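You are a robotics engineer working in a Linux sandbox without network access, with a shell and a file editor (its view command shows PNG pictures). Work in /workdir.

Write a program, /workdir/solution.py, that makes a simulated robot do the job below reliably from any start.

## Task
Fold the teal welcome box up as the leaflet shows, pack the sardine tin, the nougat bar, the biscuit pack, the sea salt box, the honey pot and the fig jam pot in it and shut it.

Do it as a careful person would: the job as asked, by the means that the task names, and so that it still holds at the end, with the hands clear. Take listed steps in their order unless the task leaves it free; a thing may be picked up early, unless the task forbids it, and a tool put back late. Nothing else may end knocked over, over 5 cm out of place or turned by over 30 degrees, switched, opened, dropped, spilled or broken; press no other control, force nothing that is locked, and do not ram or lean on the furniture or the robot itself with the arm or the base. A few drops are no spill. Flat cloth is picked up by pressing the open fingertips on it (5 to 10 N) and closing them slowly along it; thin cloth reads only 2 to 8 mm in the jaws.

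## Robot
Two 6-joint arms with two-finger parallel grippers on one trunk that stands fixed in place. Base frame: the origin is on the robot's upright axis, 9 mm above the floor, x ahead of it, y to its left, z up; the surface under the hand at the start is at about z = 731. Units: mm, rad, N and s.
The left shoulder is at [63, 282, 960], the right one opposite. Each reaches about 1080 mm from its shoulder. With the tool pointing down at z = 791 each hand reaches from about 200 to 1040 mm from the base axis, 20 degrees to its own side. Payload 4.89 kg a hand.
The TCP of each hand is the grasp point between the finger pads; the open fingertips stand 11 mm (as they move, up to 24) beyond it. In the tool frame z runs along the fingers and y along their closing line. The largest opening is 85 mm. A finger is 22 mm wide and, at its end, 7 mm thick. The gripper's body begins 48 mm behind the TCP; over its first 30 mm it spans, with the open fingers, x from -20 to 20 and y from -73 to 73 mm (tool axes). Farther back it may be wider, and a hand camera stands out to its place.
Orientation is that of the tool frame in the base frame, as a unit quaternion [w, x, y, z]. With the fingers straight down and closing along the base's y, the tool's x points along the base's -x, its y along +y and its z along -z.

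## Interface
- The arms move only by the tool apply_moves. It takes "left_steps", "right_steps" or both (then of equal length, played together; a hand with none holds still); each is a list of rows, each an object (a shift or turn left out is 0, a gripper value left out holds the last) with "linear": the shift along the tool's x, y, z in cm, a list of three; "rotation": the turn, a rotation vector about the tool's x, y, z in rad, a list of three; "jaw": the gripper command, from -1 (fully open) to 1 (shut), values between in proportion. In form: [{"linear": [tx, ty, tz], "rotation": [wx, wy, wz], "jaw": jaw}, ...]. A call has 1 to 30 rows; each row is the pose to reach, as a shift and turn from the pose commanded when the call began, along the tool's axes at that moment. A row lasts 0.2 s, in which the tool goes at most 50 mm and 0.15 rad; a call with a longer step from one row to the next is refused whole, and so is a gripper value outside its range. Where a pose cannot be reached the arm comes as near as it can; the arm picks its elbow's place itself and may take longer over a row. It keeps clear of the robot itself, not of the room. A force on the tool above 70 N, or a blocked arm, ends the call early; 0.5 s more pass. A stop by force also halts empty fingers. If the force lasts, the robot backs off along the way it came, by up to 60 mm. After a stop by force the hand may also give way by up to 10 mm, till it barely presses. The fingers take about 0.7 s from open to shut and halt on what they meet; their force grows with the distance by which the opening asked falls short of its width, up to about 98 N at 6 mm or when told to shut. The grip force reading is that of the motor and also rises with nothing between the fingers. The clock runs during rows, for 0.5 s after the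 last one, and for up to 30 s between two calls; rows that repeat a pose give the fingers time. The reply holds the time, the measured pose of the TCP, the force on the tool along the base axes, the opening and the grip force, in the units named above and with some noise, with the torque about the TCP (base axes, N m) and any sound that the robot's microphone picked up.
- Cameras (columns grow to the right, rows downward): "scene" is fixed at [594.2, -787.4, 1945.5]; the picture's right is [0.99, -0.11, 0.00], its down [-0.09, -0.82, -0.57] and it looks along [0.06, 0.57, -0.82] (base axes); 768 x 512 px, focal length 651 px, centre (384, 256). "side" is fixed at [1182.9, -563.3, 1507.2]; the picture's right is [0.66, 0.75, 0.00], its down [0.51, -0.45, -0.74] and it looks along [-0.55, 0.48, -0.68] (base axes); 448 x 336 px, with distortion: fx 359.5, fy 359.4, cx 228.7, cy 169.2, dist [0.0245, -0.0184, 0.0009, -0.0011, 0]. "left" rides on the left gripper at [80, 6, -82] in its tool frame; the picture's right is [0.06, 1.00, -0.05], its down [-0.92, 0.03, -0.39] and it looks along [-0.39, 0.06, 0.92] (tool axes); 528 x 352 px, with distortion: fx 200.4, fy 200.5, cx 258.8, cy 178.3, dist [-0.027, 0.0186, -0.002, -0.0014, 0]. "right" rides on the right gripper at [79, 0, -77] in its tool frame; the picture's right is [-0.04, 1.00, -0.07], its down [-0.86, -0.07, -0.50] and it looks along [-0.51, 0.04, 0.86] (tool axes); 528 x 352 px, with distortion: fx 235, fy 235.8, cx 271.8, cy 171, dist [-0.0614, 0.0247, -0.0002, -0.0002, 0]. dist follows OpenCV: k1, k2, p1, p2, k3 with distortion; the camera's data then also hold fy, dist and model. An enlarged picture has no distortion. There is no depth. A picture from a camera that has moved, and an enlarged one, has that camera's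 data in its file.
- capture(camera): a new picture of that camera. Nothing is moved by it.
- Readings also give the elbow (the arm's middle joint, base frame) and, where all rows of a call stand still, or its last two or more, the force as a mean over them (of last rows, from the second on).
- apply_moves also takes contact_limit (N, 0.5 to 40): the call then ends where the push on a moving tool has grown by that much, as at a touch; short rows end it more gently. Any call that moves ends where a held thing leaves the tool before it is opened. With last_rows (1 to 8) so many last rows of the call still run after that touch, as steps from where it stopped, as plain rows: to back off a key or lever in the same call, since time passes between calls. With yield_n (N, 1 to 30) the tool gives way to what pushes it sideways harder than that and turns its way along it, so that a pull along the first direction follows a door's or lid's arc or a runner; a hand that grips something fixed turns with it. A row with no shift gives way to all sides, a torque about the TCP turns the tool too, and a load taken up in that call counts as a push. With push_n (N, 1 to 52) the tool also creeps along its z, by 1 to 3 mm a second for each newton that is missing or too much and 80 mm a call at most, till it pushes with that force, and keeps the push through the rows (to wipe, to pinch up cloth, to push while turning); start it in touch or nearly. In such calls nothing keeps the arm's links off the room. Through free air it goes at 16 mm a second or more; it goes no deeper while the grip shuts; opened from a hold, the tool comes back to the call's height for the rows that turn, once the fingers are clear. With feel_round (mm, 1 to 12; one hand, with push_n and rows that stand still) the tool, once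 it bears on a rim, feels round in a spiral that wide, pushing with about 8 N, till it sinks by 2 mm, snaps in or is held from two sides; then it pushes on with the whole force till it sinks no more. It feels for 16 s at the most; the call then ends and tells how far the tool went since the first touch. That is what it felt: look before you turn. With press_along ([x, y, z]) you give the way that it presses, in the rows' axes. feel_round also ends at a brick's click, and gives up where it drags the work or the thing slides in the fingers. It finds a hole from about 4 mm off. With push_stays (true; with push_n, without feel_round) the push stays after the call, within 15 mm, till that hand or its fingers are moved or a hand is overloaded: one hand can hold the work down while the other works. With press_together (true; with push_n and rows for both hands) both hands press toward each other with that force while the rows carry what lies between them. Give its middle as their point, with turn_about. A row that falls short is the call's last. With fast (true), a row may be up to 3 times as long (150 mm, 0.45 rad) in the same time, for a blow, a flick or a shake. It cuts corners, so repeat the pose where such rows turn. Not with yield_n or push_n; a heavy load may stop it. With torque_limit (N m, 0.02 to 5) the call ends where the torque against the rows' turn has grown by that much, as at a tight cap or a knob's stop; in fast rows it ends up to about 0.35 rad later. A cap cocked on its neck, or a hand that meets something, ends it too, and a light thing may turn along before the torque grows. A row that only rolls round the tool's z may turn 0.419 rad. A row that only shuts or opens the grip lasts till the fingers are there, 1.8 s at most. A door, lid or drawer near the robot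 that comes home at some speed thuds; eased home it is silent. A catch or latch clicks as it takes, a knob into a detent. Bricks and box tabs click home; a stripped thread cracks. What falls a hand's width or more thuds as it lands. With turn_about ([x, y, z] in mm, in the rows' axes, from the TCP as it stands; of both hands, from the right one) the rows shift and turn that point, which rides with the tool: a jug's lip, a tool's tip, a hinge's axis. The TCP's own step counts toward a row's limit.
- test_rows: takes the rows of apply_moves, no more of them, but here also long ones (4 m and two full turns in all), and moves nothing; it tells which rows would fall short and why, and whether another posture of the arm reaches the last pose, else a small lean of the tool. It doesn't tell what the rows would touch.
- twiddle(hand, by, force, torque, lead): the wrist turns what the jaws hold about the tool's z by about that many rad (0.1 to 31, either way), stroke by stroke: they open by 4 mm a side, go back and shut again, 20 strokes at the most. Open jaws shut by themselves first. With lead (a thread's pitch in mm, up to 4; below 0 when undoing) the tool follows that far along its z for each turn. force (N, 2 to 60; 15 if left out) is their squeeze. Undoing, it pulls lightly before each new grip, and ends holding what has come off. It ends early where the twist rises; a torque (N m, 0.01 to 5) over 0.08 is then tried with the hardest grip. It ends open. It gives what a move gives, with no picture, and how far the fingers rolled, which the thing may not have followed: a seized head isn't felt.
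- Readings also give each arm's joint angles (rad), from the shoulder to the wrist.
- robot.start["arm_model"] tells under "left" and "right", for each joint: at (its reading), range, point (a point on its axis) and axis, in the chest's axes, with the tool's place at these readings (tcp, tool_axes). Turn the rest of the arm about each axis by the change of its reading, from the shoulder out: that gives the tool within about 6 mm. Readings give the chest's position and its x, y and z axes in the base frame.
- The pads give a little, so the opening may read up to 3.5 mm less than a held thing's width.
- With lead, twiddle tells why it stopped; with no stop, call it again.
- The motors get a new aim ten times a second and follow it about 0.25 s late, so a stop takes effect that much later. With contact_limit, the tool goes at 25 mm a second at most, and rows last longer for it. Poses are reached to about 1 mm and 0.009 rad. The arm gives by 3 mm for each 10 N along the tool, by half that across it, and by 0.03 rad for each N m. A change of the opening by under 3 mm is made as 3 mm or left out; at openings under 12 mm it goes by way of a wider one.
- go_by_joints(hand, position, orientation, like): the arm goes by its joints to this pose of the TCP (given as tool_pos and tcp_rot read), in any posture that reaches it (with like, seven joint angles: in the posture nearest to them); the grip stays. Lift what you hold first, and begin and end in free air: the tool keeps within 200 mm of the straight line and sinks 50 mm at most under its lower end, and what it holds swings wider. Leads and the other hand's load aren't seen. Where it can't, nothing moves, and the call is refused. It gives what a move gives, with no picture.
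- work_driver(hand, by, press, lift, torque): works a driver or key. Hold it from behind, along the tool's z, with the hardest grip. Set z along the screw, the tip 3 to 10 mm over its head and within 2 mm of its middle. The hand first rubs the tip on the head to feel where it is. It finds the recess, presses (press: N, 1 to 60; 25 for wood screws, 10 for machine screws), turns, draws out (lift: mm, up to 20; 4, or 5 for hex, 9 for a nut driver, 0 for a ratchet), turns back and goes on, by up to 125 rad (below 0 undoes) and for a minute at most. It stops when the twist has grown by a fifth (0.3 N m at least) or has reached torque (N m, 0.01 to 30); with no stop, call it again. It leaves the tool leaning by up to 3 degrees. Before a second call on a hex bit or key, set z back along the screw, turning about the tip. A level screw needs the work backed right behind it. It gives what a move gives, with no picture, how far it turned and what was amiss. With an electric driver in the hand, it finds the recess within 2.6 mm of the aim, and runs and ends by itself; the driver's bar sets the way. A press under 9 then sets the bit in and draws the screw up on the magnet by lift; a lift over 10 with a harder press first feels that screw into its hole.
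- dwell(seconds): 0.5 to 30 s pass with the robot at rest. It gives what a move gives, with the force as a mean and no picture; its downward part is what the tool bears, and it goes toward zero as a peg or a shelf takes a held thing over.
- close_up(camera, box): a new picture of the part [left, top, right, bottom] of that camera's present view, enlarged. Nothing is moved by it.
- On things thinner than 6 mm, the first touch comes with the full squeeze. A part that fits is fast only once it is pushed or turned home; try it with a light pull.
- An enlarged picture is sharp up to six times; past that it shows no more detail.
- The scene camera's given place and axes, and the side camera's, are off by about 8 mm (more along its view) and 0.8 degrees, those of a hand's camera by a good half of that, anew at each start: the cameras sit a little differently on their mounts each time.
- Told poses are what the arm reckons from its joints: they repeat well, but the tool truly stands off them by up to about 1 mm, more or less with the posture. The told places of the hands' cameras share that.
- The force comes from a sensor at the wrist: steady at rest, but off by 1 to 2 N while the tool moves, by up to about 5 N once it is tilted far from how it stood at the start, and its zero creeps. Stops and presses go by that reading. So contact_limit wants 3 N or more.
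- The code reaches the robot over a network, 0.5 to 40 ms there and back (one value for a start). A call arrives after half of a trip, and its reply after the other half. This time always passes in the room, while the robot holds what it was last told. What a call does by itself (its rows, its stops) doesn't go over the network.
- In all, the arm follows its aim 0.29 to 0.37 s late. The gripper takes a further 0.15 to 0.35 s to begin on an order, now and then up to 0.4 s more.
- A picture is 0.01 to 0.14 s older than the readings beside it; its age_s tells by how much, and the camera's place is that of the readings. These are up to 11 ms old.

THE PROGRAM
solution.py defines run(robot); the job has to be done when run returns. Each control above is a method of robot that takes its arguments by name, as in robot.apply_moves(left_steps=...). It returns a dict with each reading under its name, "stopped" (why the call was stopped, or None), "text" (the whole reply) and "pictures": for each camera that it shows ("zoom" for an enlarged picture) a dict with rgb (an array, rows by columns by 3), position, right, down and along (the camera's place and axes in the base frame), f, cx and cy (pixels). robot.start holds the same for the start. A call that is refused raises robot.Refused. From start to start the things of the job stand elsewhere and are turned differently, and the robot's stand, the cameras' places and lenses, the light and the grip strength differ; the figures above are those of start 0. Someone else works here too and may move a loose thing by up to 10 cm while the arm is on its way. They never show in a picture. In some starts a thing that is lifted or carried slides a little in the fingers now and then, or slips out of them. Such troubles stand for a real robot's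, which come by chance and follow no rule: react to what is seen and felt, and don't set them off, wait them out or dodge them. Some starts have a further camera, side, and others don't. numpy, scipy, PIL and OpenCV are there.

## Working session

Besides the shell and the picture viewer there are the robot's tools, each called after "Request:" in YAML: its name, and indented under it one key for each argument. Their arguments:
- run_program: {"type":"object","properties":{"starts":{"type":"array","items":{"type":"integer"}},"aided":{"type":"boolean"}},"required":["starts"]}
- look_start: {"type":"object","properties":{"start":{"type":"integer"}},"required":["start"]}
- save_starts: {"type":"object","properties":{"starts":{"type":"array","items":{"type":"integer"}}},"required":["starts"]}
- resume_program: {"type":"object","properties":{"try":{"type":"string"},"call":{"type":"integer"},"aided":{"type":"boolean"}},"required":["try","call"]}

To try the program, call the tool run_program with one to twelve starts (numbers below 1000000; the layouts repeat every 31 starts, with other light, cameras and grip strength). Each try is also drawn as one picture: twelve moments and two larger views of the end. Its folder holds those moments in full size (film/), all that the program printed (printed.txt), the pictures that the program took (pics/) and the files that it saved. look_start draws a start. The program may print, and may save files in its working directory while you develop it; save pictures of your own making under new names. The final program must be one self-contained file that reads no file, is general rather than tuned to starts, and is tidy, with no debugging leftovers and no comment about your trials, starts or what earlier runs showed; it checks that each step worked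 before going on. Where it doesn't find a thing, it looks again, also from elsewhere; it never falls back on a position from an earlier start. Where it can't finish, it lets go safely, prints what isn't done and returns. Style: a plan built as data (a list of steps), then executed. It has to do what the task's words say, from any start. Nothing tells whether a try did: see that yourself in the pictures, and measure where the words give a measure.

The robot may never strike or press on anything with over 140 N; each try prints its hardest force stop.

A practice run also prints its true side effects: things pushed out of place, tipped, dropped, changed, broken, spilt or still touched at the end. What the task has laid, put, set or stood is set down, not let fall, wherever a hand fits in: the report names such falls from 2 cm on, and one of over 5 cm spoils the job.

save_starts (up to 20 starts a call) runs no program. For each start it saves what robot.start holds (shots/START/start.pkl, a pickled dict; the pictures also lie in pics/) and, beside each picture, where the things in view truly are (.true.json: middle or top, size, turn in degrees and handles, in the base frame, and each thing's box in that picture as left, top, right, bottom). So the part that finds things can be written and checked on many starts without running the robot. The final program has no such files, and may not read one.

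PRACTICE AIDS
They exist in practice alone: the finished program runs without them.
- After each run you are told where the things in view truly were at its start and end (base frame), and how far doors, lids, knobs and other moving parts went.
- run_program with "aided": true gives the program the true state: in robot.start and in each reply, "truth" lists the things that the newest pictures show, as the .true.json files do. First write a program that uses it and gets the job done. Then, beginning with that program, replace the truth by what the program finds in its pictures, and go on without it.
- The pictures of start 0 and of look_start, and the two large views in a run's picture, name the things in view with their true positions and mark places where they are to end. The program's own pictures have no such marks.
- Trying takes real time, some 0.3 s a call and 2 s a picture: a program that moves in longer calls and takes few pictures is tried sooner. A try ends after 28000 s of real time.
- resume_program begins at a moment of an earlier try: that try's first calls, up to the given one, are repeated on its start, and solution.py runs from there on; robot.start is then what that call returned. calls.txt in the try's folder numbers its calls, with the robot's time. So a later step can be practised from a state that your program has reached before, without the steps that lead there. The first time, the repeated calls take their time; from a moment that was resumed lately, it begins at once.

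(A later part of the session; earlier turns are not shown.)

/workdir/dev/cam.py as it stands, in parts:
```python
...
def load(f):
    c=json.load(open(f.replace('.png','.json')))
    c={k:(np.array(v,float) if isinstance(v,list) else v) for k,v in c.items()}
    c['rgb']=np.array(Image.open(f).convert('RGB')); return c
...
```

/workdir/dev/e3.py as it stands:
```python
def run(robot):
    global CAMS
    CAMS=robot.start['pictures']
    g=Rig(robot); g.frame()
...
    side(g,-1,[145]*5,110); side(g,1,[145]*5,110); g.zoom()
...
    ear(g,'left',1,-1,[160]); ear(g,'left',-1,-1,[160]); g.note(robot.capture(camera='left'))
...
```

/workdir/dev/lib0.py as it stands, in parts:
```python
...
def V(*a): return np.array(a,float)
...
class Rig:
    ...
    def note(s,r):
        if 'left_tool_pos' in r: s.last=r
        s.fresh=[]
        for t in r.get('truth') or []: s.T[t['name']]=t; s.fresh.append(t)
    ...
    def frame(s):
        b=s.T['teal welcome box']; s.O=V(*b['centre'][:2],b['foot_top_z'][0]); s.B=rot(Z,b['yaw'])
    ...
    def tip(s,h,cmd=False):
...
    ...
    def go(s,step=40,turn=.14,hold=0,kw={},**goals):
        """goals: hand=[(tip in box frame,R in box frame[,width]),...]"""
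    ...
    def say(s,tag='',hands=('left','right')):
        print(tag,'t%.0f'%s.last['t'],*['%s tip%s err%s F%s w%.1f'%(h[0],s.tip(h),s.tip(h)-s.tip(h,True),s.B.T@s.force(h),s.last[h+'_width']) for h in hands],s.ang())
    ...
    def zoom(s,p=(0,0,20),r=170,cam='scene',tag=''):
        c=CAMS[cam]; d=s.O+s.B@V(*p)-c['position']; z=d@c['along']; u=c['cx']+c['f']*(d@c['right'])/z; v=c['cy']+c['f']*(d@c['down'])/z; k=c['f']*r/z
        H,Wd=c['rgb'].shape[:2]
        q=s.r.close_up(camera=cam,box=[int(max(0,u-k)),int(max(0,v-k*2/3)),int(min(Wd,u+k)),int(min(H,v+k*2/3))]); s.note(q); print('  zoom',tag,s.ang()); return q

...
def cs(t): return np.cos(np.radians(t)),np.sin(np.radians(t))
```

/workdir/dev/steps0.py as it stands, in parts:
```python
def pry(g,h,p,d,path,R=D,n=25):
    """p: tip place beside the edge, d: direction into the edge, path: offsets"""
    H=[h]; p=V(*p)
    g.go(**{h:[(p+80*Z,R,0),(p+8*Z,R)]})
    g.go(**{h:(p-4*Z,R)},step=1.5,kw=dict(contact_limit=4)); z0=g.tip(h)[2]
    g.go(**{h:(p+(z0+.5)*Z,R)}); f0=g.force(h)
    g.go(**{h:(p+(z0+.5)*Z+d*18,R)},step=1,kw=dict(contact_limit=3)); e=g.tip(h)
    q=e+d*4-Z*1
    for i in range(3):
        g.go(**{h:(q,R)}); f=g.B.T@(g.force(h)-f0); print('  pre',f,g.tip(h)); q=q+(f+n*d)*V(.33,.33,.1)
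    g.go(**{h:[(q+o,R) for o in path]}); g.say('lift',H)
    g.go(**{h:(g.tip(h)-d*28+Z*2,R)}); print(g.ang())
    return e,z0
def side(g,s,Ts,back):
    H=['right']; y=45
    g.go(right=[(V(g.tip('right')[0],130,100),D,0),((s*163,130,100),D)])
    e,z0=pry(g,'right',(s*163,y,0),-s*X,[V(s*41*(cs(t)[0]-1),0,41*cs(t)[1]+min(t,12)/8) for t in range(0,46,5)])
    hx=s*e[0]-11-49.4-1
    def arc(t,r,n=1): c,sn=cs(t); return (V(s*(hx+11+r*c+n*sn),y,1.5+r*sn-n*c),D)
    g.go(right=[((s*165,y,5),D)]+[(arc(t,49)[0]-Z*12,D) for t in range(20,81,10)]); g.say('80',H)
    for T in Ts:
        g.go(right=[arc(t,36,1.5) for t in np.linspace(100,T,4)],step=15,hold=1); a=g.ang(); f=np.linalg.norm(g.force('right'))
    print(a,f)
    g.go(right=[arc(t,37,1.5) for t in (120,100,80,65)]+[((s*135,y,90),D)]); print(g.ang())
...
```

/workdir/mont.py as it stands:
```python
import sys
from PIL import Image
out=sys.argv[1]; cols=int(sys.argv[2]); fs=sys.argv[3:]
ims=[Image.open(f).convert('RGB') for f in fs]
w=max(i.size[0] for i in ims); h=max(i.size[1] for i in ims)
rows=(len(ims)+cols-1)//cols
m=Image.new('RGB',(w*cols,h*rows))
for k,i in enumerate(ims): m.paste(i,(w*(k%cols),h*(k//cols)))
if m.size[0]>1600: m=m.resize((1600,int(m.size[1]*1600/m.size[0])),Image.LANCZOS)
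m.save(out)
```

Request:
run_program:
  starts: [13]
  aided: true

```text
start 13: the program ran to its end; ended at 112 s after 65 calls; force stops 0; side effects: welcome box is still touched; picture: runs/015_start13/film.png
truly, at the start (base frame, mm): teal welcome box middle [711.0, 33.0, 740.0], turned -177.0 degrees; sardine tin middle [1054.0, -274.0, 750.0], turned 179.0 degrees; teal welcome box inside top [712.0, 31.0, 741.0], turned -177.0 degrees; nougat bar middle [750.0, 278.0, 749.0], turned 88.0 degrees; biscuit pack middle [780.0, -466.0, 753.0], turned 120.0 degrees; sea salt box middle [948.0, -241.0, 756.0], turned -77.0 degrees; honey pot middle [706.0, 401.0, 758.0], turned 107.0 degrees; fig jam pot middle [630.0, 349.0, 758.0], turned -138.0 degrees; teal welcome box inner wall middle [702.0, 199.0, 740.0], turned to -0.0 degrees (shut 90.0, open 0.0); teal welcome box wall top middle [704.0, 172.0, 740.0], turned to -0.0 degrees (shut 90.0, open 0.0); teal welcome box front wall middle [705.0, 144.0, 740.0], turned to -0.0 degrees (shut 90.0, open 0.0); teal welcome box right front ear middle [584.0, 139.0, 740.0], turned to -0.0 degrees (shut 90.0, open 0.0); teal welcome box left front ear middle [826.0, 152.0, 740.0], turned to -0.0 degrees (shut 90.0, open 0.0); teal welcome box right side middle [590.0, 26.0, 740.0], turned to -0.0 degrees (shut 90.0, open 0.0); tennis ball middle [895.0, 422.0, 775.0], turned -29.0 degrees; teal welcome box left side middle [832.0, 40.0, 740.0], turned to 0.0 degrees (shut 90.0, open 0.0)
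truly, at the end (base frame, mm): teal welcome box middle [711.0, 34.0, 740.0], turned -176.0 degrees; sardine tin middle [1054.0, -274.0, 750.0], turned 179.0 degrees; teal welcome box inside top [711.0, 33.0, 741.0], turned -176.0 degrees; nougat bar middle [750.0, 278.0, 749.0], turned 88.0 degrees; biscuit pack middle [780.0, -466.0, 753.0], turned 120.0 degrees; sea salt box middle [948.0, -241.0, 756.0], turned -77.0 degrees; honey pot middle [706.0, 401.0, 758.0], turned 107.0 degrees; fig jam pot middle [630.0, 349.0, 758.0], turned -138.0 degrees; teal welcome box back wall middle [719.0, -77.0, 740.0], turned to 0.0 degrees (shut 90.0, open 0.0); teal welcome box right front ear middle [583.0, 139.0, 743.0], turned to -0.5 degrees (shut 90.0, open 0.0); teal welcome box left back ear middle [823.0, -69.0, 763.0], turned to -1.1 degrees (shut 90.0, open 0.0); teal welcome box left side middle [815.0, 41.0, 763.0], turned to 72.4 degrees (shut 90.0, open 0.0); teal welcome box right back ear middle [598.0, -84.0, 744.0], turned to 0.1 degrees (shut 90.0, open 0.0); teal welcome box right side middle [591.0, 26.0, 744.0], turned to 9.2 degrees (shut 90.0, open 0.0); teal welcome box lid middle [726.0, -182.0, 740.0], turned to -0.0 degrees (shut 90.0, open 0.0); teal welcome box front wall middle [704.0, 145.0, 740.0], turned to -0.0 degrees (shut 90.0, open 0.0)
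truly, parts that move: teal welcome box inner wall turns from 90 (shut) to 0 (open) degrees: -0 at the start, -0 to -0 on the way, -0 at the end; teal welcome box wall top turns from 90 (shut) to 0 (open) degrees: -0 at the start, -0 to -0 on the way, 0 at the end; teal welcome box front wall turns from 90 (shut) to 0 (open) degrees: -0 at the start, -0 to 0.1 on the way, -0 at the end; teal welcome box right front ear turns from 90 (shut) to 0 (open) degrees: -0 at the start, -0.7 to 0.3 on the way, -0.5 at the end; teal welcome box left front ear turns from 90 (shut) to 0 (open) degrees: -0 at the start, -2.7 to 153.3 on the way, 79 at the end; teal welcome box right side turns from 90 (shut) to 0 (open) degrees: -0 at the start, -0 to 43.3 on the way, 9.2 at the end; teal welcome box left side turns from 90 (shut) to 0 (open) degrees: 0 at the start, 0 to 135.9 on the way, 72.4 at the end; teal welcome box back wall turns from 90 (shut) to 0 (open) degrees: -0 at the start, -0 to -0 on the way, 0 at the end
hold [ 2.4 -0.5 50.3] [ -0.5 -57.9   3.4]
  pre [-11.8  -1.5  -0.5] [-157.    45.3    0.5]
  pre [-17.8   1.8  -0.2] [-155.5   46.1    1.5]
  pre [-20.2   2.3  -0.3] [-153.8   47.2    1.8]
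lift t27 r tip[-138.4   48.2   34.9] err[-5.6  2.3  4.7] F[-14.    3.1   7. ] w0.0 LS=45 box[ 3.  -0.2  2. ] -178.0 tilt0
LS=18 box[ 3.  -0.2  2. ] -178.0 tilt0
80 t30 r tip[-118.    44.9   40. ] err[-1.8 -0.1  2.4] F[-5.4  0.1  2.6] w0.0 LS=74 box[ 3.  -0.2  2. ] -178.0 tilt0
LS=136 LBE=-3 LFE=-3 box[ 3.  -0.2  2. ] -179.0 tilt0 7.040596565632773
LS=78 LFE=-1 LBE=-1 box[ 3.  -0.2  2. ] -179.0 tilt0
  pre [10.6  2.4  2.6] [160.4  45.5  -4.2]
  pre [17.3  1.8  3.1] [157.9  46.6  -4. ]
  pre [20.2  3.1  4.4] [156.3  47.3  -4.4]
lift t56 r tip[140.5  48.6  28.7] err[4.8 0.7 2.4] F[16.2  4.9  8. ] w0.0 RS=43 LFE=-1 LS=77 box[-2.1 -1.9  2. ] -177.0 tilt0
RS=17 LFE=-1 LS=77 box[-2.1 -1.9  2. ] -177.0 tilt0
80 t60 r tip[120.   44.9  37.8] err[ 0.3 -0.1  0.2] F[0.3 0.2 0.1] w0.0 RS=18 LFE=-1 LS=77 box[-2.1 -1.9  2. ] -177.0 tilt0
RS=18 LFE=-1 LS=77 box[-2.  -0.9  2. ] -177.0 tilt0 0.7348469228349535
LFE=-1 RS=18 LS=77 box[-2.  -0.9  2. ] -177.0 tilt0
  zoom  LFE=-1 RS=18 LS=77 box[-2.  -0.9  2. ] -177.0 tilt0
rel err [  3.    1.3 -23.7]
hold [ 2.8 -0.4 49.1] [-0.2 54.6  3. ]
RS=18 LBE=-1 LS=77 box[-0.1 -1.   2. ] -176.0 tilt0
LBE=-1 LS=77 box[-0.1 -1.   2. ] -176.0 tilt0
LFE=153 LS=73 LBE=-1 RS=18 box[-0.1 -1.   2. ] -176.0 tilt0
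LFE=79 LBE=-1 LS=72 box[-0.1 -1.   2. ] -176.0 tilt0
  pre [ 3.2 -1.1  2.7] [ 113.  -125.2    3.5]
  pre [ 3.7 -0.8  2.9] [ 105.6 -125.5    3.9]
  pre [ 2.4 -0.2 -0.1] [  97.6 -125.9    4.3]
lift t110 l tip[  90.4 -104.6   43.6] err[ 1.2  0.1 -1. ] F[-0.2 -0.1 -0.3] w0.0 LBE=-1 LS=72 RS=9 box[-0.1 -1.   2. ] -176.0 tilt0
LBE=-1 RS=9 LS=72 box[-0.1 -1.   2. ] -176.0 tilt0
  zoom  LBE=-1 LS=72 RS=9 box[-0.1 -1.   2. ] -176.0 tilt0
```

```bash
cd /workdir
python3 - <<'E'
s=open('/workdir/dev/steps0.py').read()
s=s.replace("z0=g.tip(h)[2]\n","z0=max(-.3,g.tip(h)[2])\n")
s=s.replace("; print('  pre',f,g.tip(h))","")
s=s.replace("g.say('lift',H)\n","g.say('lift',H); e=g.tip(h)\n")
s=s.replace("hx=s*e[0]-11-49.4-1","hx=s*e[0]-11-np.sqrt(49**2-(e[2]-1.5-z0)**2)+1; print('hx',hx)")
s=s.replace("(arc(t,49)[0]-Z*12,D) for t in range(20,81,10)","(arc(t,47.5)[0]-Z*16,D) for t in range(30,81,10)")
open('/workdir/dev/steps0.py','w').write(s)
E
cat dev/lib0.py dev/steps0.py dev/e3.py > solution.py
```

```text
(no output)
```

Request:
run_program:
  starts: [13]
  aided: true

```text
start 13: the program ran to its end; ended at 113 s after 65 calls; force stops 0; side effects: welcome box is still touched; picture: runs/016_start13/film.png
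truly, at the start (base frame, mm): teal welcome box middle [711.0, 33.0, 740.0], turned -177.0 degrees; sardine tin middle [1054.0, -274.0, 750.0], turned 179.0 degrees; teal welcome box inside top [712.0, 31.0, 741.0], turned -177.0 degrees; nougat bar middle [750.0, 278.0, 749.0], turned 88.0 degrees; biscuit pack middle [780.0, -466.0, 753.0], turned 120.0 degrees; sea salt box middle [948.0, -241.0, 756.0], turned -77.0 degrees; honey pot middle [706.0, 401.0, 758.0], turned 107.0 degrees; fig jam pot middle [630.0, 349.0, 758.0], turned -138.0 degrees; teal welcome box inner wall middle [702.0, 199.0, 740.0], turned to -0.0 degrees (shut 90.0, open 0.0); teal welcome box wall top middle [704.0, 172.0, 740.0], turned to -0.0 degrees (shut 90.0, open 0.0); teal welcome box front wall middle [705.0, 144.0, 740.0], turned to -0.0 degrees (shut 90.0, open 0.0); teal welcome box right front ear middle [584.0, 139.0, 740.0], turned to -0.0 degrees (shut 90.0, open 0.0); teal welcome box left front ear middle [826.0, 152.0, 740.0], turned to -0.0 degrees (shut 90.0, open 0.0); teal welcome box right side middle [590.0, 26.0, 740.0], turned to -0.0 degrees (shut 90.0, open 0.0); tennis ball middle [895.0, 422.0, 775.0], turned -29.0 degrees; teal welcome box left side middle [832.0, 40.0, 740.0], turned to 0.0 degrees (shut 90.0, open 0.0)
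truly, at the end (base frame, mm): teal welcome box middle [716.0, 33.0, 740.0], turned -178.0 degrees; sardine tin middle [1054.0, -274.0, 750.0], turned 179.0 degrees; teal welcome box inside top [717.0, 32.0, 741.0], turned -178.0 degrees; nougat bar middle [750.0, 278.0, 749.0], turned 88.0 degrees; biscuit pack middle [780.0, -466.0, 753.0], turned 120.0 degrees; sea salt box middle [948.0, -241.0, 756.0], turned -77.0 degrees; honey pot middle [706.0, 401.0, 758.0], turned 107.0 degrees; fig jam pot middle [630.0, 349.0, 758.0], turned -138.0 degrees; teal welcome box back wall middle [719.0, -78.0, 740.0], turned to 0.0 degrees (shut 90.0, open 0.0); teal welcome box right front ear middle [639.0, 121.0, 771.0], turned to 77.9 degrees (shut 90.0, open 0.0); teal welcome box right back ear middle [616.0, -80.0, 763.0], turned to -0.6 degrees (shut 90.0, open 0.0); teal welcome box left back ear middle [823.0, -75.0, 763.0], turned to -0.6 degrees (shut 90.0, open 0.0); teal welcome box right side middle [613.0, 31.0, 764.0], turned to 74.4 degrees (shut 90.0, open 0.0); teal welcome box left side middle [820.0, 36.0, 764.0], turned to 73.9 degrees (shut 90.0, open 0.0); teal welcome box lid middle [722.0, -184.0, 740.0], turned to -0.0 degrees (shut 90.0, open 0.0); teal welcome box left front ear middle [790.0, 124.0, 771.0], turned to 79.4 degrees (shut 90.0, open 0.0)
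truly, parts that move: teal welcome box inner wall turns from 90 (shut) to 0 (open) degrees: -0 at the start, -0 to -0 on the way, 0 at the end; teal welcome box wall top turns from 90 (shut) to 0 (open) degrees: -0 at the start, -0 to 1.2 on the way, 1.2 at the end; teal welcome box front wall turns from 90 (shut) to 0 (open) degrees: -0 at the start, -0 to -0 on the way, 0 at the end; teal welcome box right front ear turns from 90 (shut) to 0 (open) degrees: -0 at the start, -6.7 to 151.5 on the way, 77.9 at the end; teal welcome box left front ear turns from 90 (shut) to 0 (open) degrees: -0 at the start, -6.3 to 154.2 on the way, 79.4 at the end; teal welcome box right side turns from 90 (shut) to 0 (open) degrees: -0 at the start, -0 to 138.3 on the way, 74.4 at the end; teal welcome box left side turns from 90 (shut) to 0 (open) degrees: 0 at the start, 0 to 138.1 on the way, 73.9 at the end; teal welcome box back wall turns from 90 (shut) to 0 (open) degrees: -0 at the start, -0 to 0.1 on the way, 0 at the end
hold [ 2.3  0.7 48.4] [ -0.5 -58.1   3.4]
lift t27 r tip[-137.9   48.2   34.7] err[-5.7  2.3  4. ] F[-13.5   3.3   6.5] w0.0 LS=44 box[ 3.9 -1.2  2. ] -179.0 tilt0
LS=17 box[ 3.9 -1.2  2. ] -179.0 tilt0
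hx 91.81891301794042
80 t30 r tip[-112.8   45.    33. ] err[-0.7 -0.   0.9] F[-4.7 -0.4  1.8] w0.0 LS=79 box[ 3.9 -1.2  2. ] -179.0 tilt0
LS=138 LBE=-6 LFE=-6 box[ 3.9 -1.2  2. ] -179.0 tilt0 9.686072475467029
LS=79 box[ 3.9 -1.2  2. ] -179.0 tilt0
lift t56 r tip[141.6  48.1  33.3] err[5.5 1.4 2.4] F[17.2  4.9  8. ] w0.0 RS=43 LS=79 box[-2.1 -1.9  2. ] -177.0 tilt0
RS=16 LS=79 box[-2.1 -1.9  2. ] -177.0 tilt0
hx 94.56108656913496
80 t59 r tip[116.   44.3  33.2] err[ 1.2 -0.7  1.1] F[ 5.1 -1.2  2.5] w0.0 RS=78 LS=79 box[-3.1 -1.8  2. ] -176.0 tilt0
RS=138 RBE=-7 RFE=-7 box[-3.1 -1.8  2. ] -176.0 tilt0 9.651424765287247
RS=79 LS=79 box[-3.1 -1.8  2. ] -176.0 tilt0
  zoom  RS=79 LS=79 box[-3.1 -1.8  2. ] -176.0 tilt0
rel err [  2.9   1.7 -24.7]
hold [ 2.1 -0.5 49.9] [-0.1 54.5  3. ]
RFE=152 RS=75 LS=78 box[-0.1 -2.   2. ] -176.0 tilt0
RFE=78 RS=74 box[-0.1 -2.   2. ] -176.0 tilt0
LFE=154 LS=75 RS=74 WT=1 box[-0.1 -1.   2. ] -176.0 tilt0
LFE=80 WT=1 RS=74 box[-0.1 -1.   2. ] -176.0 tilt0
lift t111 l tip[  95.  -104.6   41.1] err[-0.5 -0.9  0.2] F[-0.  -0.3 -0.3] w0.0 RFE=78 RS=74 LS=74 WT=1 box[-5.   0.3  2. ] -178.0 tilt0
RFE=78 RS=74 LS=74 WT=1 box[-5.   0.3  2. ] -178.0 tilt0
  zoom  RFE=78 RS=74 LS=74 LFE=79 box[-5.   0.3  2. ] -178.0 tilt0
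```

```bash
cd /workdir
sed -n 50,56p runs/016_start13/calls.txt | tr '\n' ';'; cat > dev/e5.py <<'E'
def run(robot):
    global CAMS
    CAMS=pickle.load(open('/workdir/shots/13/start.pkl','rb'))['pictures']
    g=Rig(robot); g.note(robot.capture(camera='left')); g.frame(); g.jaw=dict(left=0,right=0); h='left'; H=[h]
    pry(g,h,(10,-203,0),Y,[V(0,-99*(cs(t)[0]-1),99*cs(t)[1]+min(t,12)/8) for t in range(0,51,5)],n=14)
    g.go(left=((10,-200,110),D)); g.zoom((0,-100,30),120)
    g.go(left=[((0,-205,110),D),((0,-205,12),D)])
    for t in (30,50,70,80,90):
        c,s=cs(t); g.go(left=((0,-86.5-104*c-12.5-1.5*s,1.5+104*s-20),D),step=10); g.say(t,H)
    g.zoom((0,-100,30),120); g.zoom((0,-100,30),120,'side')
E
cat dev/lib0.py dev/steps0.py dev/e5.py > solution.py
```

```text
50 91.7 s apply_moves;51 94.6 s apply_moves;52 96.3 s apply_moves;53 97.4 s apply_moves;54 97.4 s capture;55 99.5 s apply_moves;56 101.6 s apply_moves;
```

Request:
resume_program:
  try: "016_start13"
  call: 53
  aided: true

```text
start 13: the program ran to its end; ended at 120 s after 20 calls; force stops 0; side effects: welcome box is still touched; picture: runs/017_start13/film.png
truly, at the start (base frame, mm): teal welcome box middle [711.0, 33.0, 740.0], turned -177.0 degrees; sardine tin middle [1054.0, -274.0, 750.0], turned 179.0 degrees; teal welcome box inside top [712.0, 31.0, 741.0], turned -177.0 degrees; nougat bar middle [750.0, 278.0, 749.0], turned 88.0 degrees; biscuit pack middle [780.0, -466.0, 753.0], turned 120.0 degrees; sea salt box middle [948.0, -241.0, 756.0], turned -77.0 degrees; honey pot middle [706.0, 401.0, 758.0], turned 107.0 degrees; fig jam pot middle [630.0, 349.0, 758.0], turned -138.0 degrees; teal welcome box inner wall middle [702.0, 199.0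, 740.0], turned to -0.0 degrees (shut 90.0, open 0.0); teal welcome box wall top middle [704.0, 172.0, 740.0], turned to -0.0 degrees (shut 90.0, open 0.0); teal welcome box front wall middle [705.0, 144.0, 740.0], turned to -0.0 degrees (shut 90.0, open 0.0); teal welcome box right front ear middle [584.0, 139.0, 740.0], turned to -0.0 degrees (shut 90.0, open 0.0); teal welcome box left front ear middle [826.0, 152.0, 740.0], turned to -0.0 degrees (shut 90.0, open 0.0); teal welcome box right side middle [590.0, 26.0, 740.0], turned to -0.0 degrees (shut 90.0, open 0.0); tennis ball middle [895.0, 422.0, 775.0], turned -29.0 degrees; teal welcome box left side middle [832.0, 40.0, 740.0], turned to 0.0 degrees (shut 90.0, open 0.0)
truly, at the end (base frame, mm): teal welcome box middle [711.0, 34.0, 740.0], turned -176.0 degrees; sardine tin middle [1054.0, -274.0, 750.0], turned 179.0 degrees; teal welcome box inside top [711.0, 32.0, 741.0], turned -176.0 degrees; nougat bar middle [750.0, 278.0, 749.0], turned 88.0 degrees; biscuit pack middle [780.0, -466.0, 753.0], turned 120.0 degrees; sea salt box middle [948.0, -241.0, 756.0], turned -77.0 degrees; honey pot middle [706.0, 401.0, 758.0], turned 107.0 degrees; fig jam pot middle [630.0, 349.0, 758.0], turned -138.0 degrees; teal welcome box back wall middle [719.0, -77.0, 740.0], turned to 0.1 degrees (shut 90.0, open 0.0); teal welcome box front wall middle [703.0, 145.0, 741.0], turned to 2.6 degrees (shut 90.0, open 0.0); teal welcome box left front ear middle [780.0, 128.0, 771.0], turned to 79.5 degrees (shut 90.0, open 0.0); teal welcome box right front ear middle [629.0, 117.0, 771.0], turned to 78.0 degrees (shut 90.0, open 0.0); teal welcome box right back ear middle [616.0, -84.0, 763.0], turned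 to -0.6 degrees (shut 90.0, open 0.0); teal welcome box wall top middle [701.0, 173.0, 742.0], turned to -1.5 degrees (shut 90.0, open 0.0); teal welcome box left back ear middle [823.0, -69.0, 763.0], turned to -0.6 degrees (shut 90.0, open 0.0); teal welcome box right side middle [608.0, 26.0, 764.0], turned to 74.4 degrees (shut 90.0, open 0.0)
truly, parts that move: teal welcome box inner wall turns from 90 (shut) to 0 (open) degrees: -0 at the start, -1.1 to -0 on the way, -1.1 at the end; teal welcome box wall top turns from 90 (shut) to 0 (open) degrees: -0 at the start, -1.5 to 1.2 on the way, -1.5 at the end; teal welcome box front wall turns from 90 (shut) to 0 (open) degrees: -0 at the start, -0 to 2.6 on the way, 2.6 at the end; teal welcome box right front ear turns from 90 (shut) to 0 (open) degrees: -0 at the start, -6.7 to 151.5 on the way, 78 at the end; teal welcome box left front ear turns from 90 (shut) to 0 (open) degrees: -0 at the start, -6.3 to 154.2 on the way, 79.5 at the end; teal welcome box right side turns from 90 (shut) to 0 (open) degrees: -0 at the start, -0 to 138.3 on the way, 74.4 at the end; teal welcome box left side turns from 90 (shut) to 0 (open) degrees: 0 at the start, 0 to 138.1 on the way, 73.9 at the end; teal welcome box back wall turns from 90 (shut) to 0 (open) degrees: -0 at the start, -0 to 0.1 on the way, 0.1 at the end
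lift t111 l tip[  10.7 -153.5   77.4] err[-0.1  0.   0.7] F[-0.  -0.4  0.5] w0.0 IW=-1 WT=-2 FW=3 RFE=78 RS=74 box[0. 0. 2.] -176.0 tilt0
IW=-1 WT=-2 RS=74 FW=3 LS=74 box[0. 0. 2.] -176.0 tilt0
  zoom  RS=74 LS=74 IW=-1 WT=-2 box[0. 0. 2.] -176.0 tilt0
30 t115 l tip[   0.4 -190.    33.9] err[ 0.4 -0.2  0.4] F[ 0.1 -0.4  0. ] w0.0 IW=-1 WT=-2 FW=3 RS=74 LS=74 box[0. 0. 2.] -176.0 tilt0
50 t117 l tip[   0.2 -166.8   61.4] err[0.2 0.2 0.2] F[ 0.6 -0.3 -0.4] w0.0 IW=-1 WT=-2 FW=3 RFE=78 LFE=80 box[0. 0. 2.] -176.0 tilt0
70 t118 l tip[  -0.9 -136.5   80.4] err[-0.9 -0.5  1.2] F[ 0.4 -0.   0.1] w0.0 WT=-2 FW=3 IW=-1 LFE=80 RFE=78 box[0. 0. 2.] -176.0 tilt0
80 t119 l tip[  -0.4 -119.1   85.1] err[-0.4 -0.5  1.2] F[-0.  -0.2 -0.4] w0.0 FW=3 WT=-2 LFE=80 RFE=78 IW=-1 box[0. 0. 2.] -176.0 tilt0
90 t120 l tip[  -0.3 -100.9   86.7] err[-0.3 -0.4  1.2] F[ 0.3 -0.4  0. ] w0.0 FW=3 LFE=80 RFE=78 WT=-2 RS=74 box[0. 0. 2.] -176.0 tilt0
  zoom  FW=3 LFE=80 RFE=78 WT=-2 RS=74 box[0. 0. 2.] -176.0 tilt0
  zoom  FW=3 LFE=80 RFE=78 WT=-2 RS=74 box[0. 0. 2.] -176.0 tilt0
```

```bash
cd /workdir; d=$(ls -d runs/* | tail -1); python3 mont.py pics/a.png 3 $d/pics/*zoom.png
```

```text
(no output)
```

View /workdir/pics/a.png

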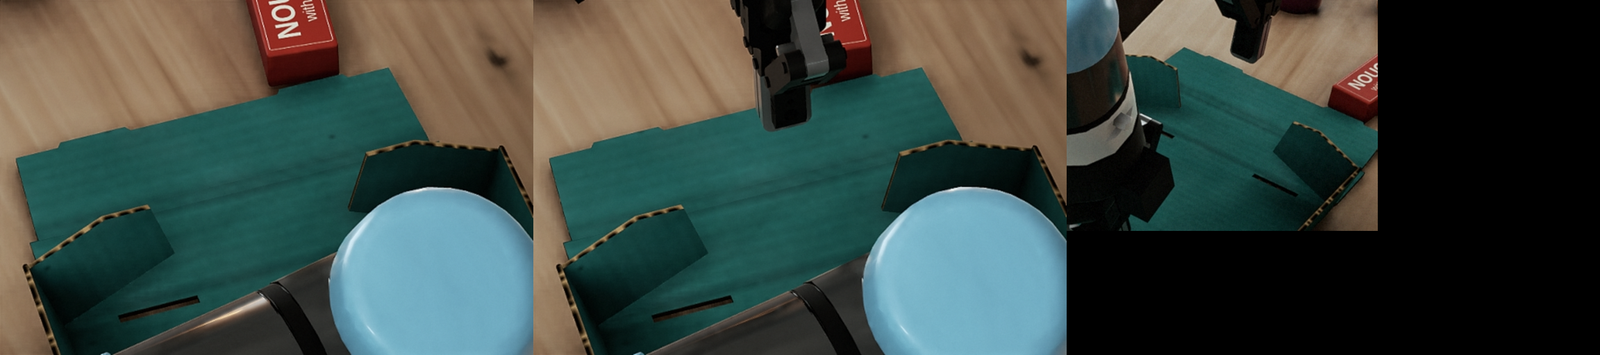

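```bash
cd /workdir && ls && cat dev/lib0.py
```

```text
dev
mont.py
pics
runs
shots
solution.py
start0
tools_truth.py
import numpy as np, cv2, pickle
from scipy.spatial.transform import Rotation as Rot, Slerp
from PIL import Image
np.set_printoptions(precision=1,suppress=True,linewidth=200)
TIP=24.0
def tiplen(w): return 24-56.9+np.sqrt(57.15**2-(w/2-5.2)**2)
def V(*a): return np.array(a,float)
def unit(v): v=np.asarray(v,float); return v/np.linalg.norm(v)
def rot(axis,deg): return Rot.from_rotvec(unit(axis)*np.radians(deg)).as_matrix()
def q2R(q): return Rot.from_quat([q[1],q[2],q[3],q[0]]).as_matrix()
X,Y,Z=np.eye(3)
def axes(z,x):
    z=unit(z); x=np.asarray(x,float); x=unit(x-z*(x@z)); return np.column_stack([x,np.cross(z,x),z])
class Rig:
    def __init__(s,robot):
        s.r=robot; s.last=robot.start; s.cmd={}; s.jaw={}; s.T={}; s.n=0
        for h in('left','right'):
            s.cmd[h]=s.meas(h); s.jaw[h]=85.
        s.note(robot.start)
    def note(s,r):
        if 'left_tool_pos' in r: s.last=r
        s.fresh=[]
        for t in r.get('truth') or []: s.T[t['name']]=t; s.fresh.append(t)
    def meas(s,h): return V(*s.last[h+'_tool_pos']),q2R(s.last[h+'_tcp_rot'])
    def force(s,h): return V(*s.last[h+'_wrist_force'])
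    def frame(s):
        b=s.T['teal welcome box']; s.O=V(*b['centre'][:2],b['foot_top_z'][0]); s.B=rot(Z,b['yaw'])
    def W(s,p,R,w=0): R=s.B@R; return s.O+s.B@V(*p)-tiplen(w)*R[:,2],R
    def tip(s,h,cmd=False):
        p,R=s.cmd[h] if cmd else s.meas(h); return s.B.T@(p+tiplen(s.jaw[h])*R[:,2]-s.O)
    def rows(s,paths,**kw):
        n=max(len(p) for p in paths.values())
        for i in range(0,n,30):
            a={}; end={}
            for h,P in paths.items():
                P=(P+[P[-1]]*(n-len(P)))[i:i+30]; p0,R0=s.cmd[h]; L=[]
                for p,R,j in P:
                    d=dict(linear=list(R0.T@(p-p0)/10),rotation=list(Rot.from_matrix(R0.T@R).as_rotvec()))
                    if j is not None: d['jaw']=j
                    L.append(d)
                a[h+'_steps']=L; end[h]=P[-1][:2]
            r=s.r.apply_moves(**a,**kw); s.note(r)
            for h in paths: s.cmd[h]=s.meas(h) if r['stopped'] or 'push_n' in kw else end[h]
            for l in r['text'].split('\n'):
                if not l.startswith(('t:','left_','right_','left joints','right joints','chest','stopped')): print('   >>',l[:230])
            if 'out of reach' in r['text'] or 'passed its limit' in r['text']: raise RuntimeError('short')
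            if r['stopped']: print('STOP',r['stopped'][:100]) if 'as was asked' not in r['stopped'] else 0; return r
        return r
    def go(s,step=40,turn=.14,hold=0,kw={},**goals):
        """goals: hand=[(tip in box frame,R in box frame[,width]),...]"""
        goals={h:(g if isinstance(g,list) else [g]) for h,g in goals.items()}
        m=max(len(g) for g in goals.values()); cur={h:(s.tip(h,True),s.B.T@s.cmd[h][1]) for h in goals}; paths={h:[] for h in goals}
        for k in range(m):
            G={h:g[min(k,len(g)-1)] for h,g in goals.items()}; n=1
            for h,g in G.items():
                a=Rot.from_matrix(cur[h][1].T@g[1]).magnitude()
                n=max(n,int(np.ceil((np.linalg.norm(V(*g[0])-cur[h][0])+a*TIP)/step-1e-6)),int(np.ceil(a/turn)))
            for h,g in G.items():
                w=Rot.from_matrix(cur[h][1].T@g[1]).as_rotvec()
                for i in range(1,n+1):
                    t=i/n; j=None if len(g)<3 else 1-2*g[2]/85; wd=s.jaw[h] if len(g)<3 else s.jaw[h]*(1-t)+t*g[2]
                    paths[h].append((*s.W(cur[h][0]*(1-t)+t*V(*g[0]),cur[h][1]@Rot.from_rotvec(w*t).as_matrix(),wd),j))
                cur[h]=(V(*g[0]),g[1])
                if len(g)>2: s.jaw[h]=g[2]
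        for h in paths: paths[h]+=[paths[h][-1]]*hold
        return s.rows(paths,**kw)
    def say(s,tag='',hands=('left','right')):
        print(tag,'t%.0f'%s.last['t'],*['%s tip%s err%s F%s w%.1f'%(h[0],s.tip(h),s.tip(h)-s.tip(h,True),s.B.T@s.force(h),s.last[h+'_width']) for h in hands],s.ang())
    def ang(s):
        ab=lambda n:''.join(w[0] for w in n.split()[3:]).upper() if n!='teal welcome box lid' else 'LID'
        o=' '.join('%s=%.0f'%(ab(t['name']),t['now']) for t in s.fresh if 'now' in t and abs(t['now'])>0.6)
        for t in s.fresh:
            if t['name']=='teal welcome box': o+=' box%s %s tilt%s'%(s.B.T@(V(*t['centre'])-s.O),t['yaw'],t['tilt'])
        return o
    def zoom(s,p=(0,0,20),r=170,cam='scene',tag=''):
        c=CAMS[cam]; d=s.O+s.B@V(*p)-c['position']; z=d@c['along']; u=c['cx']+c['f']*(d@c['right'])/z; v=c['cy']+c['f']*(d@c['down'])/z; k=c['f']*r/z
        H,Wd=c['rgb'].shape[:2]
        q=s.r.close_up(camera=cam,box=[int(max(0,u-k)),int(max(0,v-k*2/3)),int(min(Wd,u+k)),int(min(H,v+k*2/3))]); s.note(q); print('  zoom',tag,s.ang()); return q

    def hold(s,h,p,R,n=30):
        s.go(**{h:[((p[0],p[1],90),R,0),((p[0],p[1],10),R)]}); f0=s.force(h)
        s.go(**{h:((p[0],p[1],-5),R)},step=1.5,kw=dict(contact_limit=4))
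        kw=dict(push_n=n,push_stays=True,press_along=list(R.T@-Z))
        s.go(**{h:(s.tip(h,True),R)},hold=4,kw=kw)
        for i in range(2):
            f=s.B.T@(s.force(h)-f0); 
            if np.hypot(*f[:2])<3: break
            s.go(**{h:(s.tip(h,True)+V(f[0],f[1],0)/3.5,R)},hold=3,kw=kw)
        print('hold',s.B.T@(s.force(h)-f0),s.tip(h))
    def release(s,h,up=90):
        s.go(**{h:(s.tip(h,True)+Z*up,s.B.T@s.cmd[h][1])}); print('rel err',s.tip(h)-s.tip(h,True)); s.cmd[h]=s.meas(h)
D=axes(-Z,X)
def cs(t): return np.cos(np.radians(t)),np.sin(np.radians(t))
```

```bash
cd /workdir && cat dev/steps0.py && cat dev/e3.py && cat dev/e5.py && cat runs/017*/printed.txt | tail -40
```

```text
def pry(g,h,p,d,path,R=D,n=25):
    """p: tip place beside the edge, d: direction into the edge, path: offsets"""
    H=[h]; p=V(*p)
    g.go(**{h:[(p+80*Z,R,0),(p+8*Z,R)]})
    g.go(**{h:(p-4*Z,R)},step=1.5,kw=dict(contact_limit=4)); z0=max(-.3,g.tip(h)[2])
    g.go(**{h:(p+(z0+.5)*Z,R)}); f0=g.force(h)
    g.go(**{h:(p+(z0+.5)*Z+d*18,R)},step=1,kw=dict(contact_limit=3)); e=g.tip(h)
    q=e+d*4-Z*1
    for i in range(3):
        g.go(**{h:(q,R)}); f=g.B.T@(g.force(h)-f0); q=q+(f+n*d)*V(.33,.33,.1)
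    g.go(**{h:[(q+o,R) for o in path]}); g.say('lift',H); e=g.tip(h)
    g.go(**{h:(g.tip(h)-d*28+Z*2,R)}); print(g.ang())
    return e,z0
def side(g,s,Ts,back):
    H=['right']; y=45
    g.go(right=[(V(g.tip('right')[0],130,100),D,0),((s*163,130,100),D)])
    e,z0=pry(g,'right',(s*163,y,0),-s*X,[V(s*41*(cs(t)[0]-1),0,41*cs(t)[1]+min(t,12)/8) for t in range(0,46,5)])
    hx=s*e[0]-11-np.sqrt(49**2-(e[2]-1.5-z0)**2)+1; print('hx',hx)
    def arc(t,r,n=1): c,sn=cs(t); return (V(s*(hx+11+r*c+n*sn),y,1.5+r*sn-n*c),D)
    g.go(right=[((s*165,y,5),D)]+[(arc(t,47.5)[0]-Z*16,D) for t in range(30,81,10)]); g.say('80',H)
    for T in Ts:
        g.go(right=[arc(t,36,1.5) for t in np.linspace(100,T,4)],step=15,hold=1); a=g.ang(); f=np.linalg.norm(g.force('right'))
    print(a,f)
    g.go(right=[arc(t,37,1.5) for t in (120,100,80,65)]+[((s*135,y,90),D)]); print(g.ang())
def ear(g,h,sx,sy,Ts,R=D):
    def at(t,r=37,z=25):
        c,sn=cs(t); d=V(-sx*sn,sy*c,0); n=V(sx*c,sy*sn,0)
        return (V(sx*98.5,sy*83.3,z)+r*d+n*(1.5+11*abs(n[0])+12.5*abs(n[1])),R)
    g.go(**{h:[at(-30,z=90),at(-30)]}); t0=-10
    for T in Ts:
        g.go(**{h:[at(t) for t in np.linspace(t0,T,10)]},step=25,hold=1); print(g.ang()); t0=70
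        g.go(**{h:[at(t) for t in np.linspace(T,50,5)]},step=25); print(g.ang())
    g.go(**{h:[at(50,z=90)]})
def wall_edge(g,h,sy,T):
    pry(g,h,(117,sy*125,0),-X,[V(0,sy*43*(cs(t)[0]-1),43*cs(t)[1]+min(t,12)/4) for t in range(0,T+1,5)])
    g.go(**{h:(g.tip(h,True)+Z*50,D)})
def run(robot):
    global CAMS
    CAMS=robot.start['pictures']
    g=Rig(robot); g.frame()
    g.hold('left',(0,-58),rot(X,25)@D,50)
    side(g,-1,[145]*5,110); side(g,1,[145]*5,110); g.zoom()
    g.release('left',110); g.go(left=((0,-130,100),D)); g.hold('right',(0,55),rot(X,-25)@D,50)
    ear(g,'left',1,-1,[160]); ear(g,'left',-1,-1,[160]); g.note(robot.capture(camera='left'))
    wall_edge(g,'left',-1,60); g.zoom(cam='side')
def run(robot):
    global CAMS
    CAMS=pickle.load(open('/workdir/shots/13/start.pkl','rb'))['pictures']
    g=Rig(robot); g.note(robot.capture(camera='left')); g.frame(); g.jaw=dict(left=0,right=0); h='left'; H=[h]
    pry(g,h,(10,-203,0),Y,[V(0,-99*(cs(t)[0]-1),99*cs(t)[1]+min(t,12)/8) for t in range(0,51,5)],n=14)
    g.go(left=((10,-200,110),D)); g.zoom((0,-100,30),120)
    g.go(left=[((0,-205,110),D),((0,-205,12),D)])
    for t in (30,50,70,80,90):
        c,s=cs(t); g.go(left=((0,-86.5-104*c-12.5-1.5*s,1.5+104*s-20),D),step=10); g.say(t,H)
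    g.zoom((0,-100,30),120); g.zoom((0,-100,30),120,'side')
lift t111 l tip[  10.7 -153.5   77.4] err[-0.1  0.   0.7] F[-0.  -0.4  0.5] w0.0 IW=-1 WT=-2 FW=3 RFE=78 RS=74 box[0. 0. 2.] -176.0 tilt0
IW=-1 WT=-2 RS=74 FW=3 LS=74 box[0. 0. 2.] -176.0 tilt0
  zoom  RS=74 LS=74 IW=-1 WT=-2 box[0. 0. 2.] -176.0 tilt0
30 t115 l tip[   0.4 -190.    33.9] err[ 0.4 -0.2  0.4] F[ 0.1 -0.4  0. ] w0.0 IW=-1 WT=-2 FW=3 RS=74 LS=74 box[0. 0. 2.] -176.0 tilt0
50 t117 l tip[   0.2 -166.8   61.4] err[0.2 0.2 0.2] F[ 0.6 -0.3 -0.4] w0.0 IW=-1 WT=-2 FW=3 RFE=78 LFE=80 box[0. 0. 2.] -176.0 tilt0
70 t118 l tip[  -0.9 -136.5   80.4] err[-0.9 -0.5  1.2] F[ 0.4 -0.   0.1] w0.0 WT=-2 FW=3 IW=-1 LFE=80 RFE=78 box[0. 0. 2.] -176.0 tilt0
80 t119 l tip[  -0.4 -119.1   85.1] err[-0.4 -0.5  1.2] F[-0.  -0.2 -0.4] w0.0 FW=3 WT=-2 LFE=80 RFE=78 IW=-1 box[0. 0. 2.] -176.0 tilt0
90 t120 l tip[  -0.3 -100.9   86.7] err[-0.3 -0.4  1.2] F[ 0.3 -0.4  0. ] w0.0 FW=3 LFE=80 RFE=78 WT=-2 RS=74 box[0. 0. 2.] -176.0 tilt0
  zoom  FW=3 LFE=80 RFE=78 WT=-2 RS=74 box[0. 0. 2.] -176.0 tilt0
  zoom  FW=3 LFE=80 RFE=78 WT=-2 RS=74 box[0. 0. 2.] -176.0 tilt0
```

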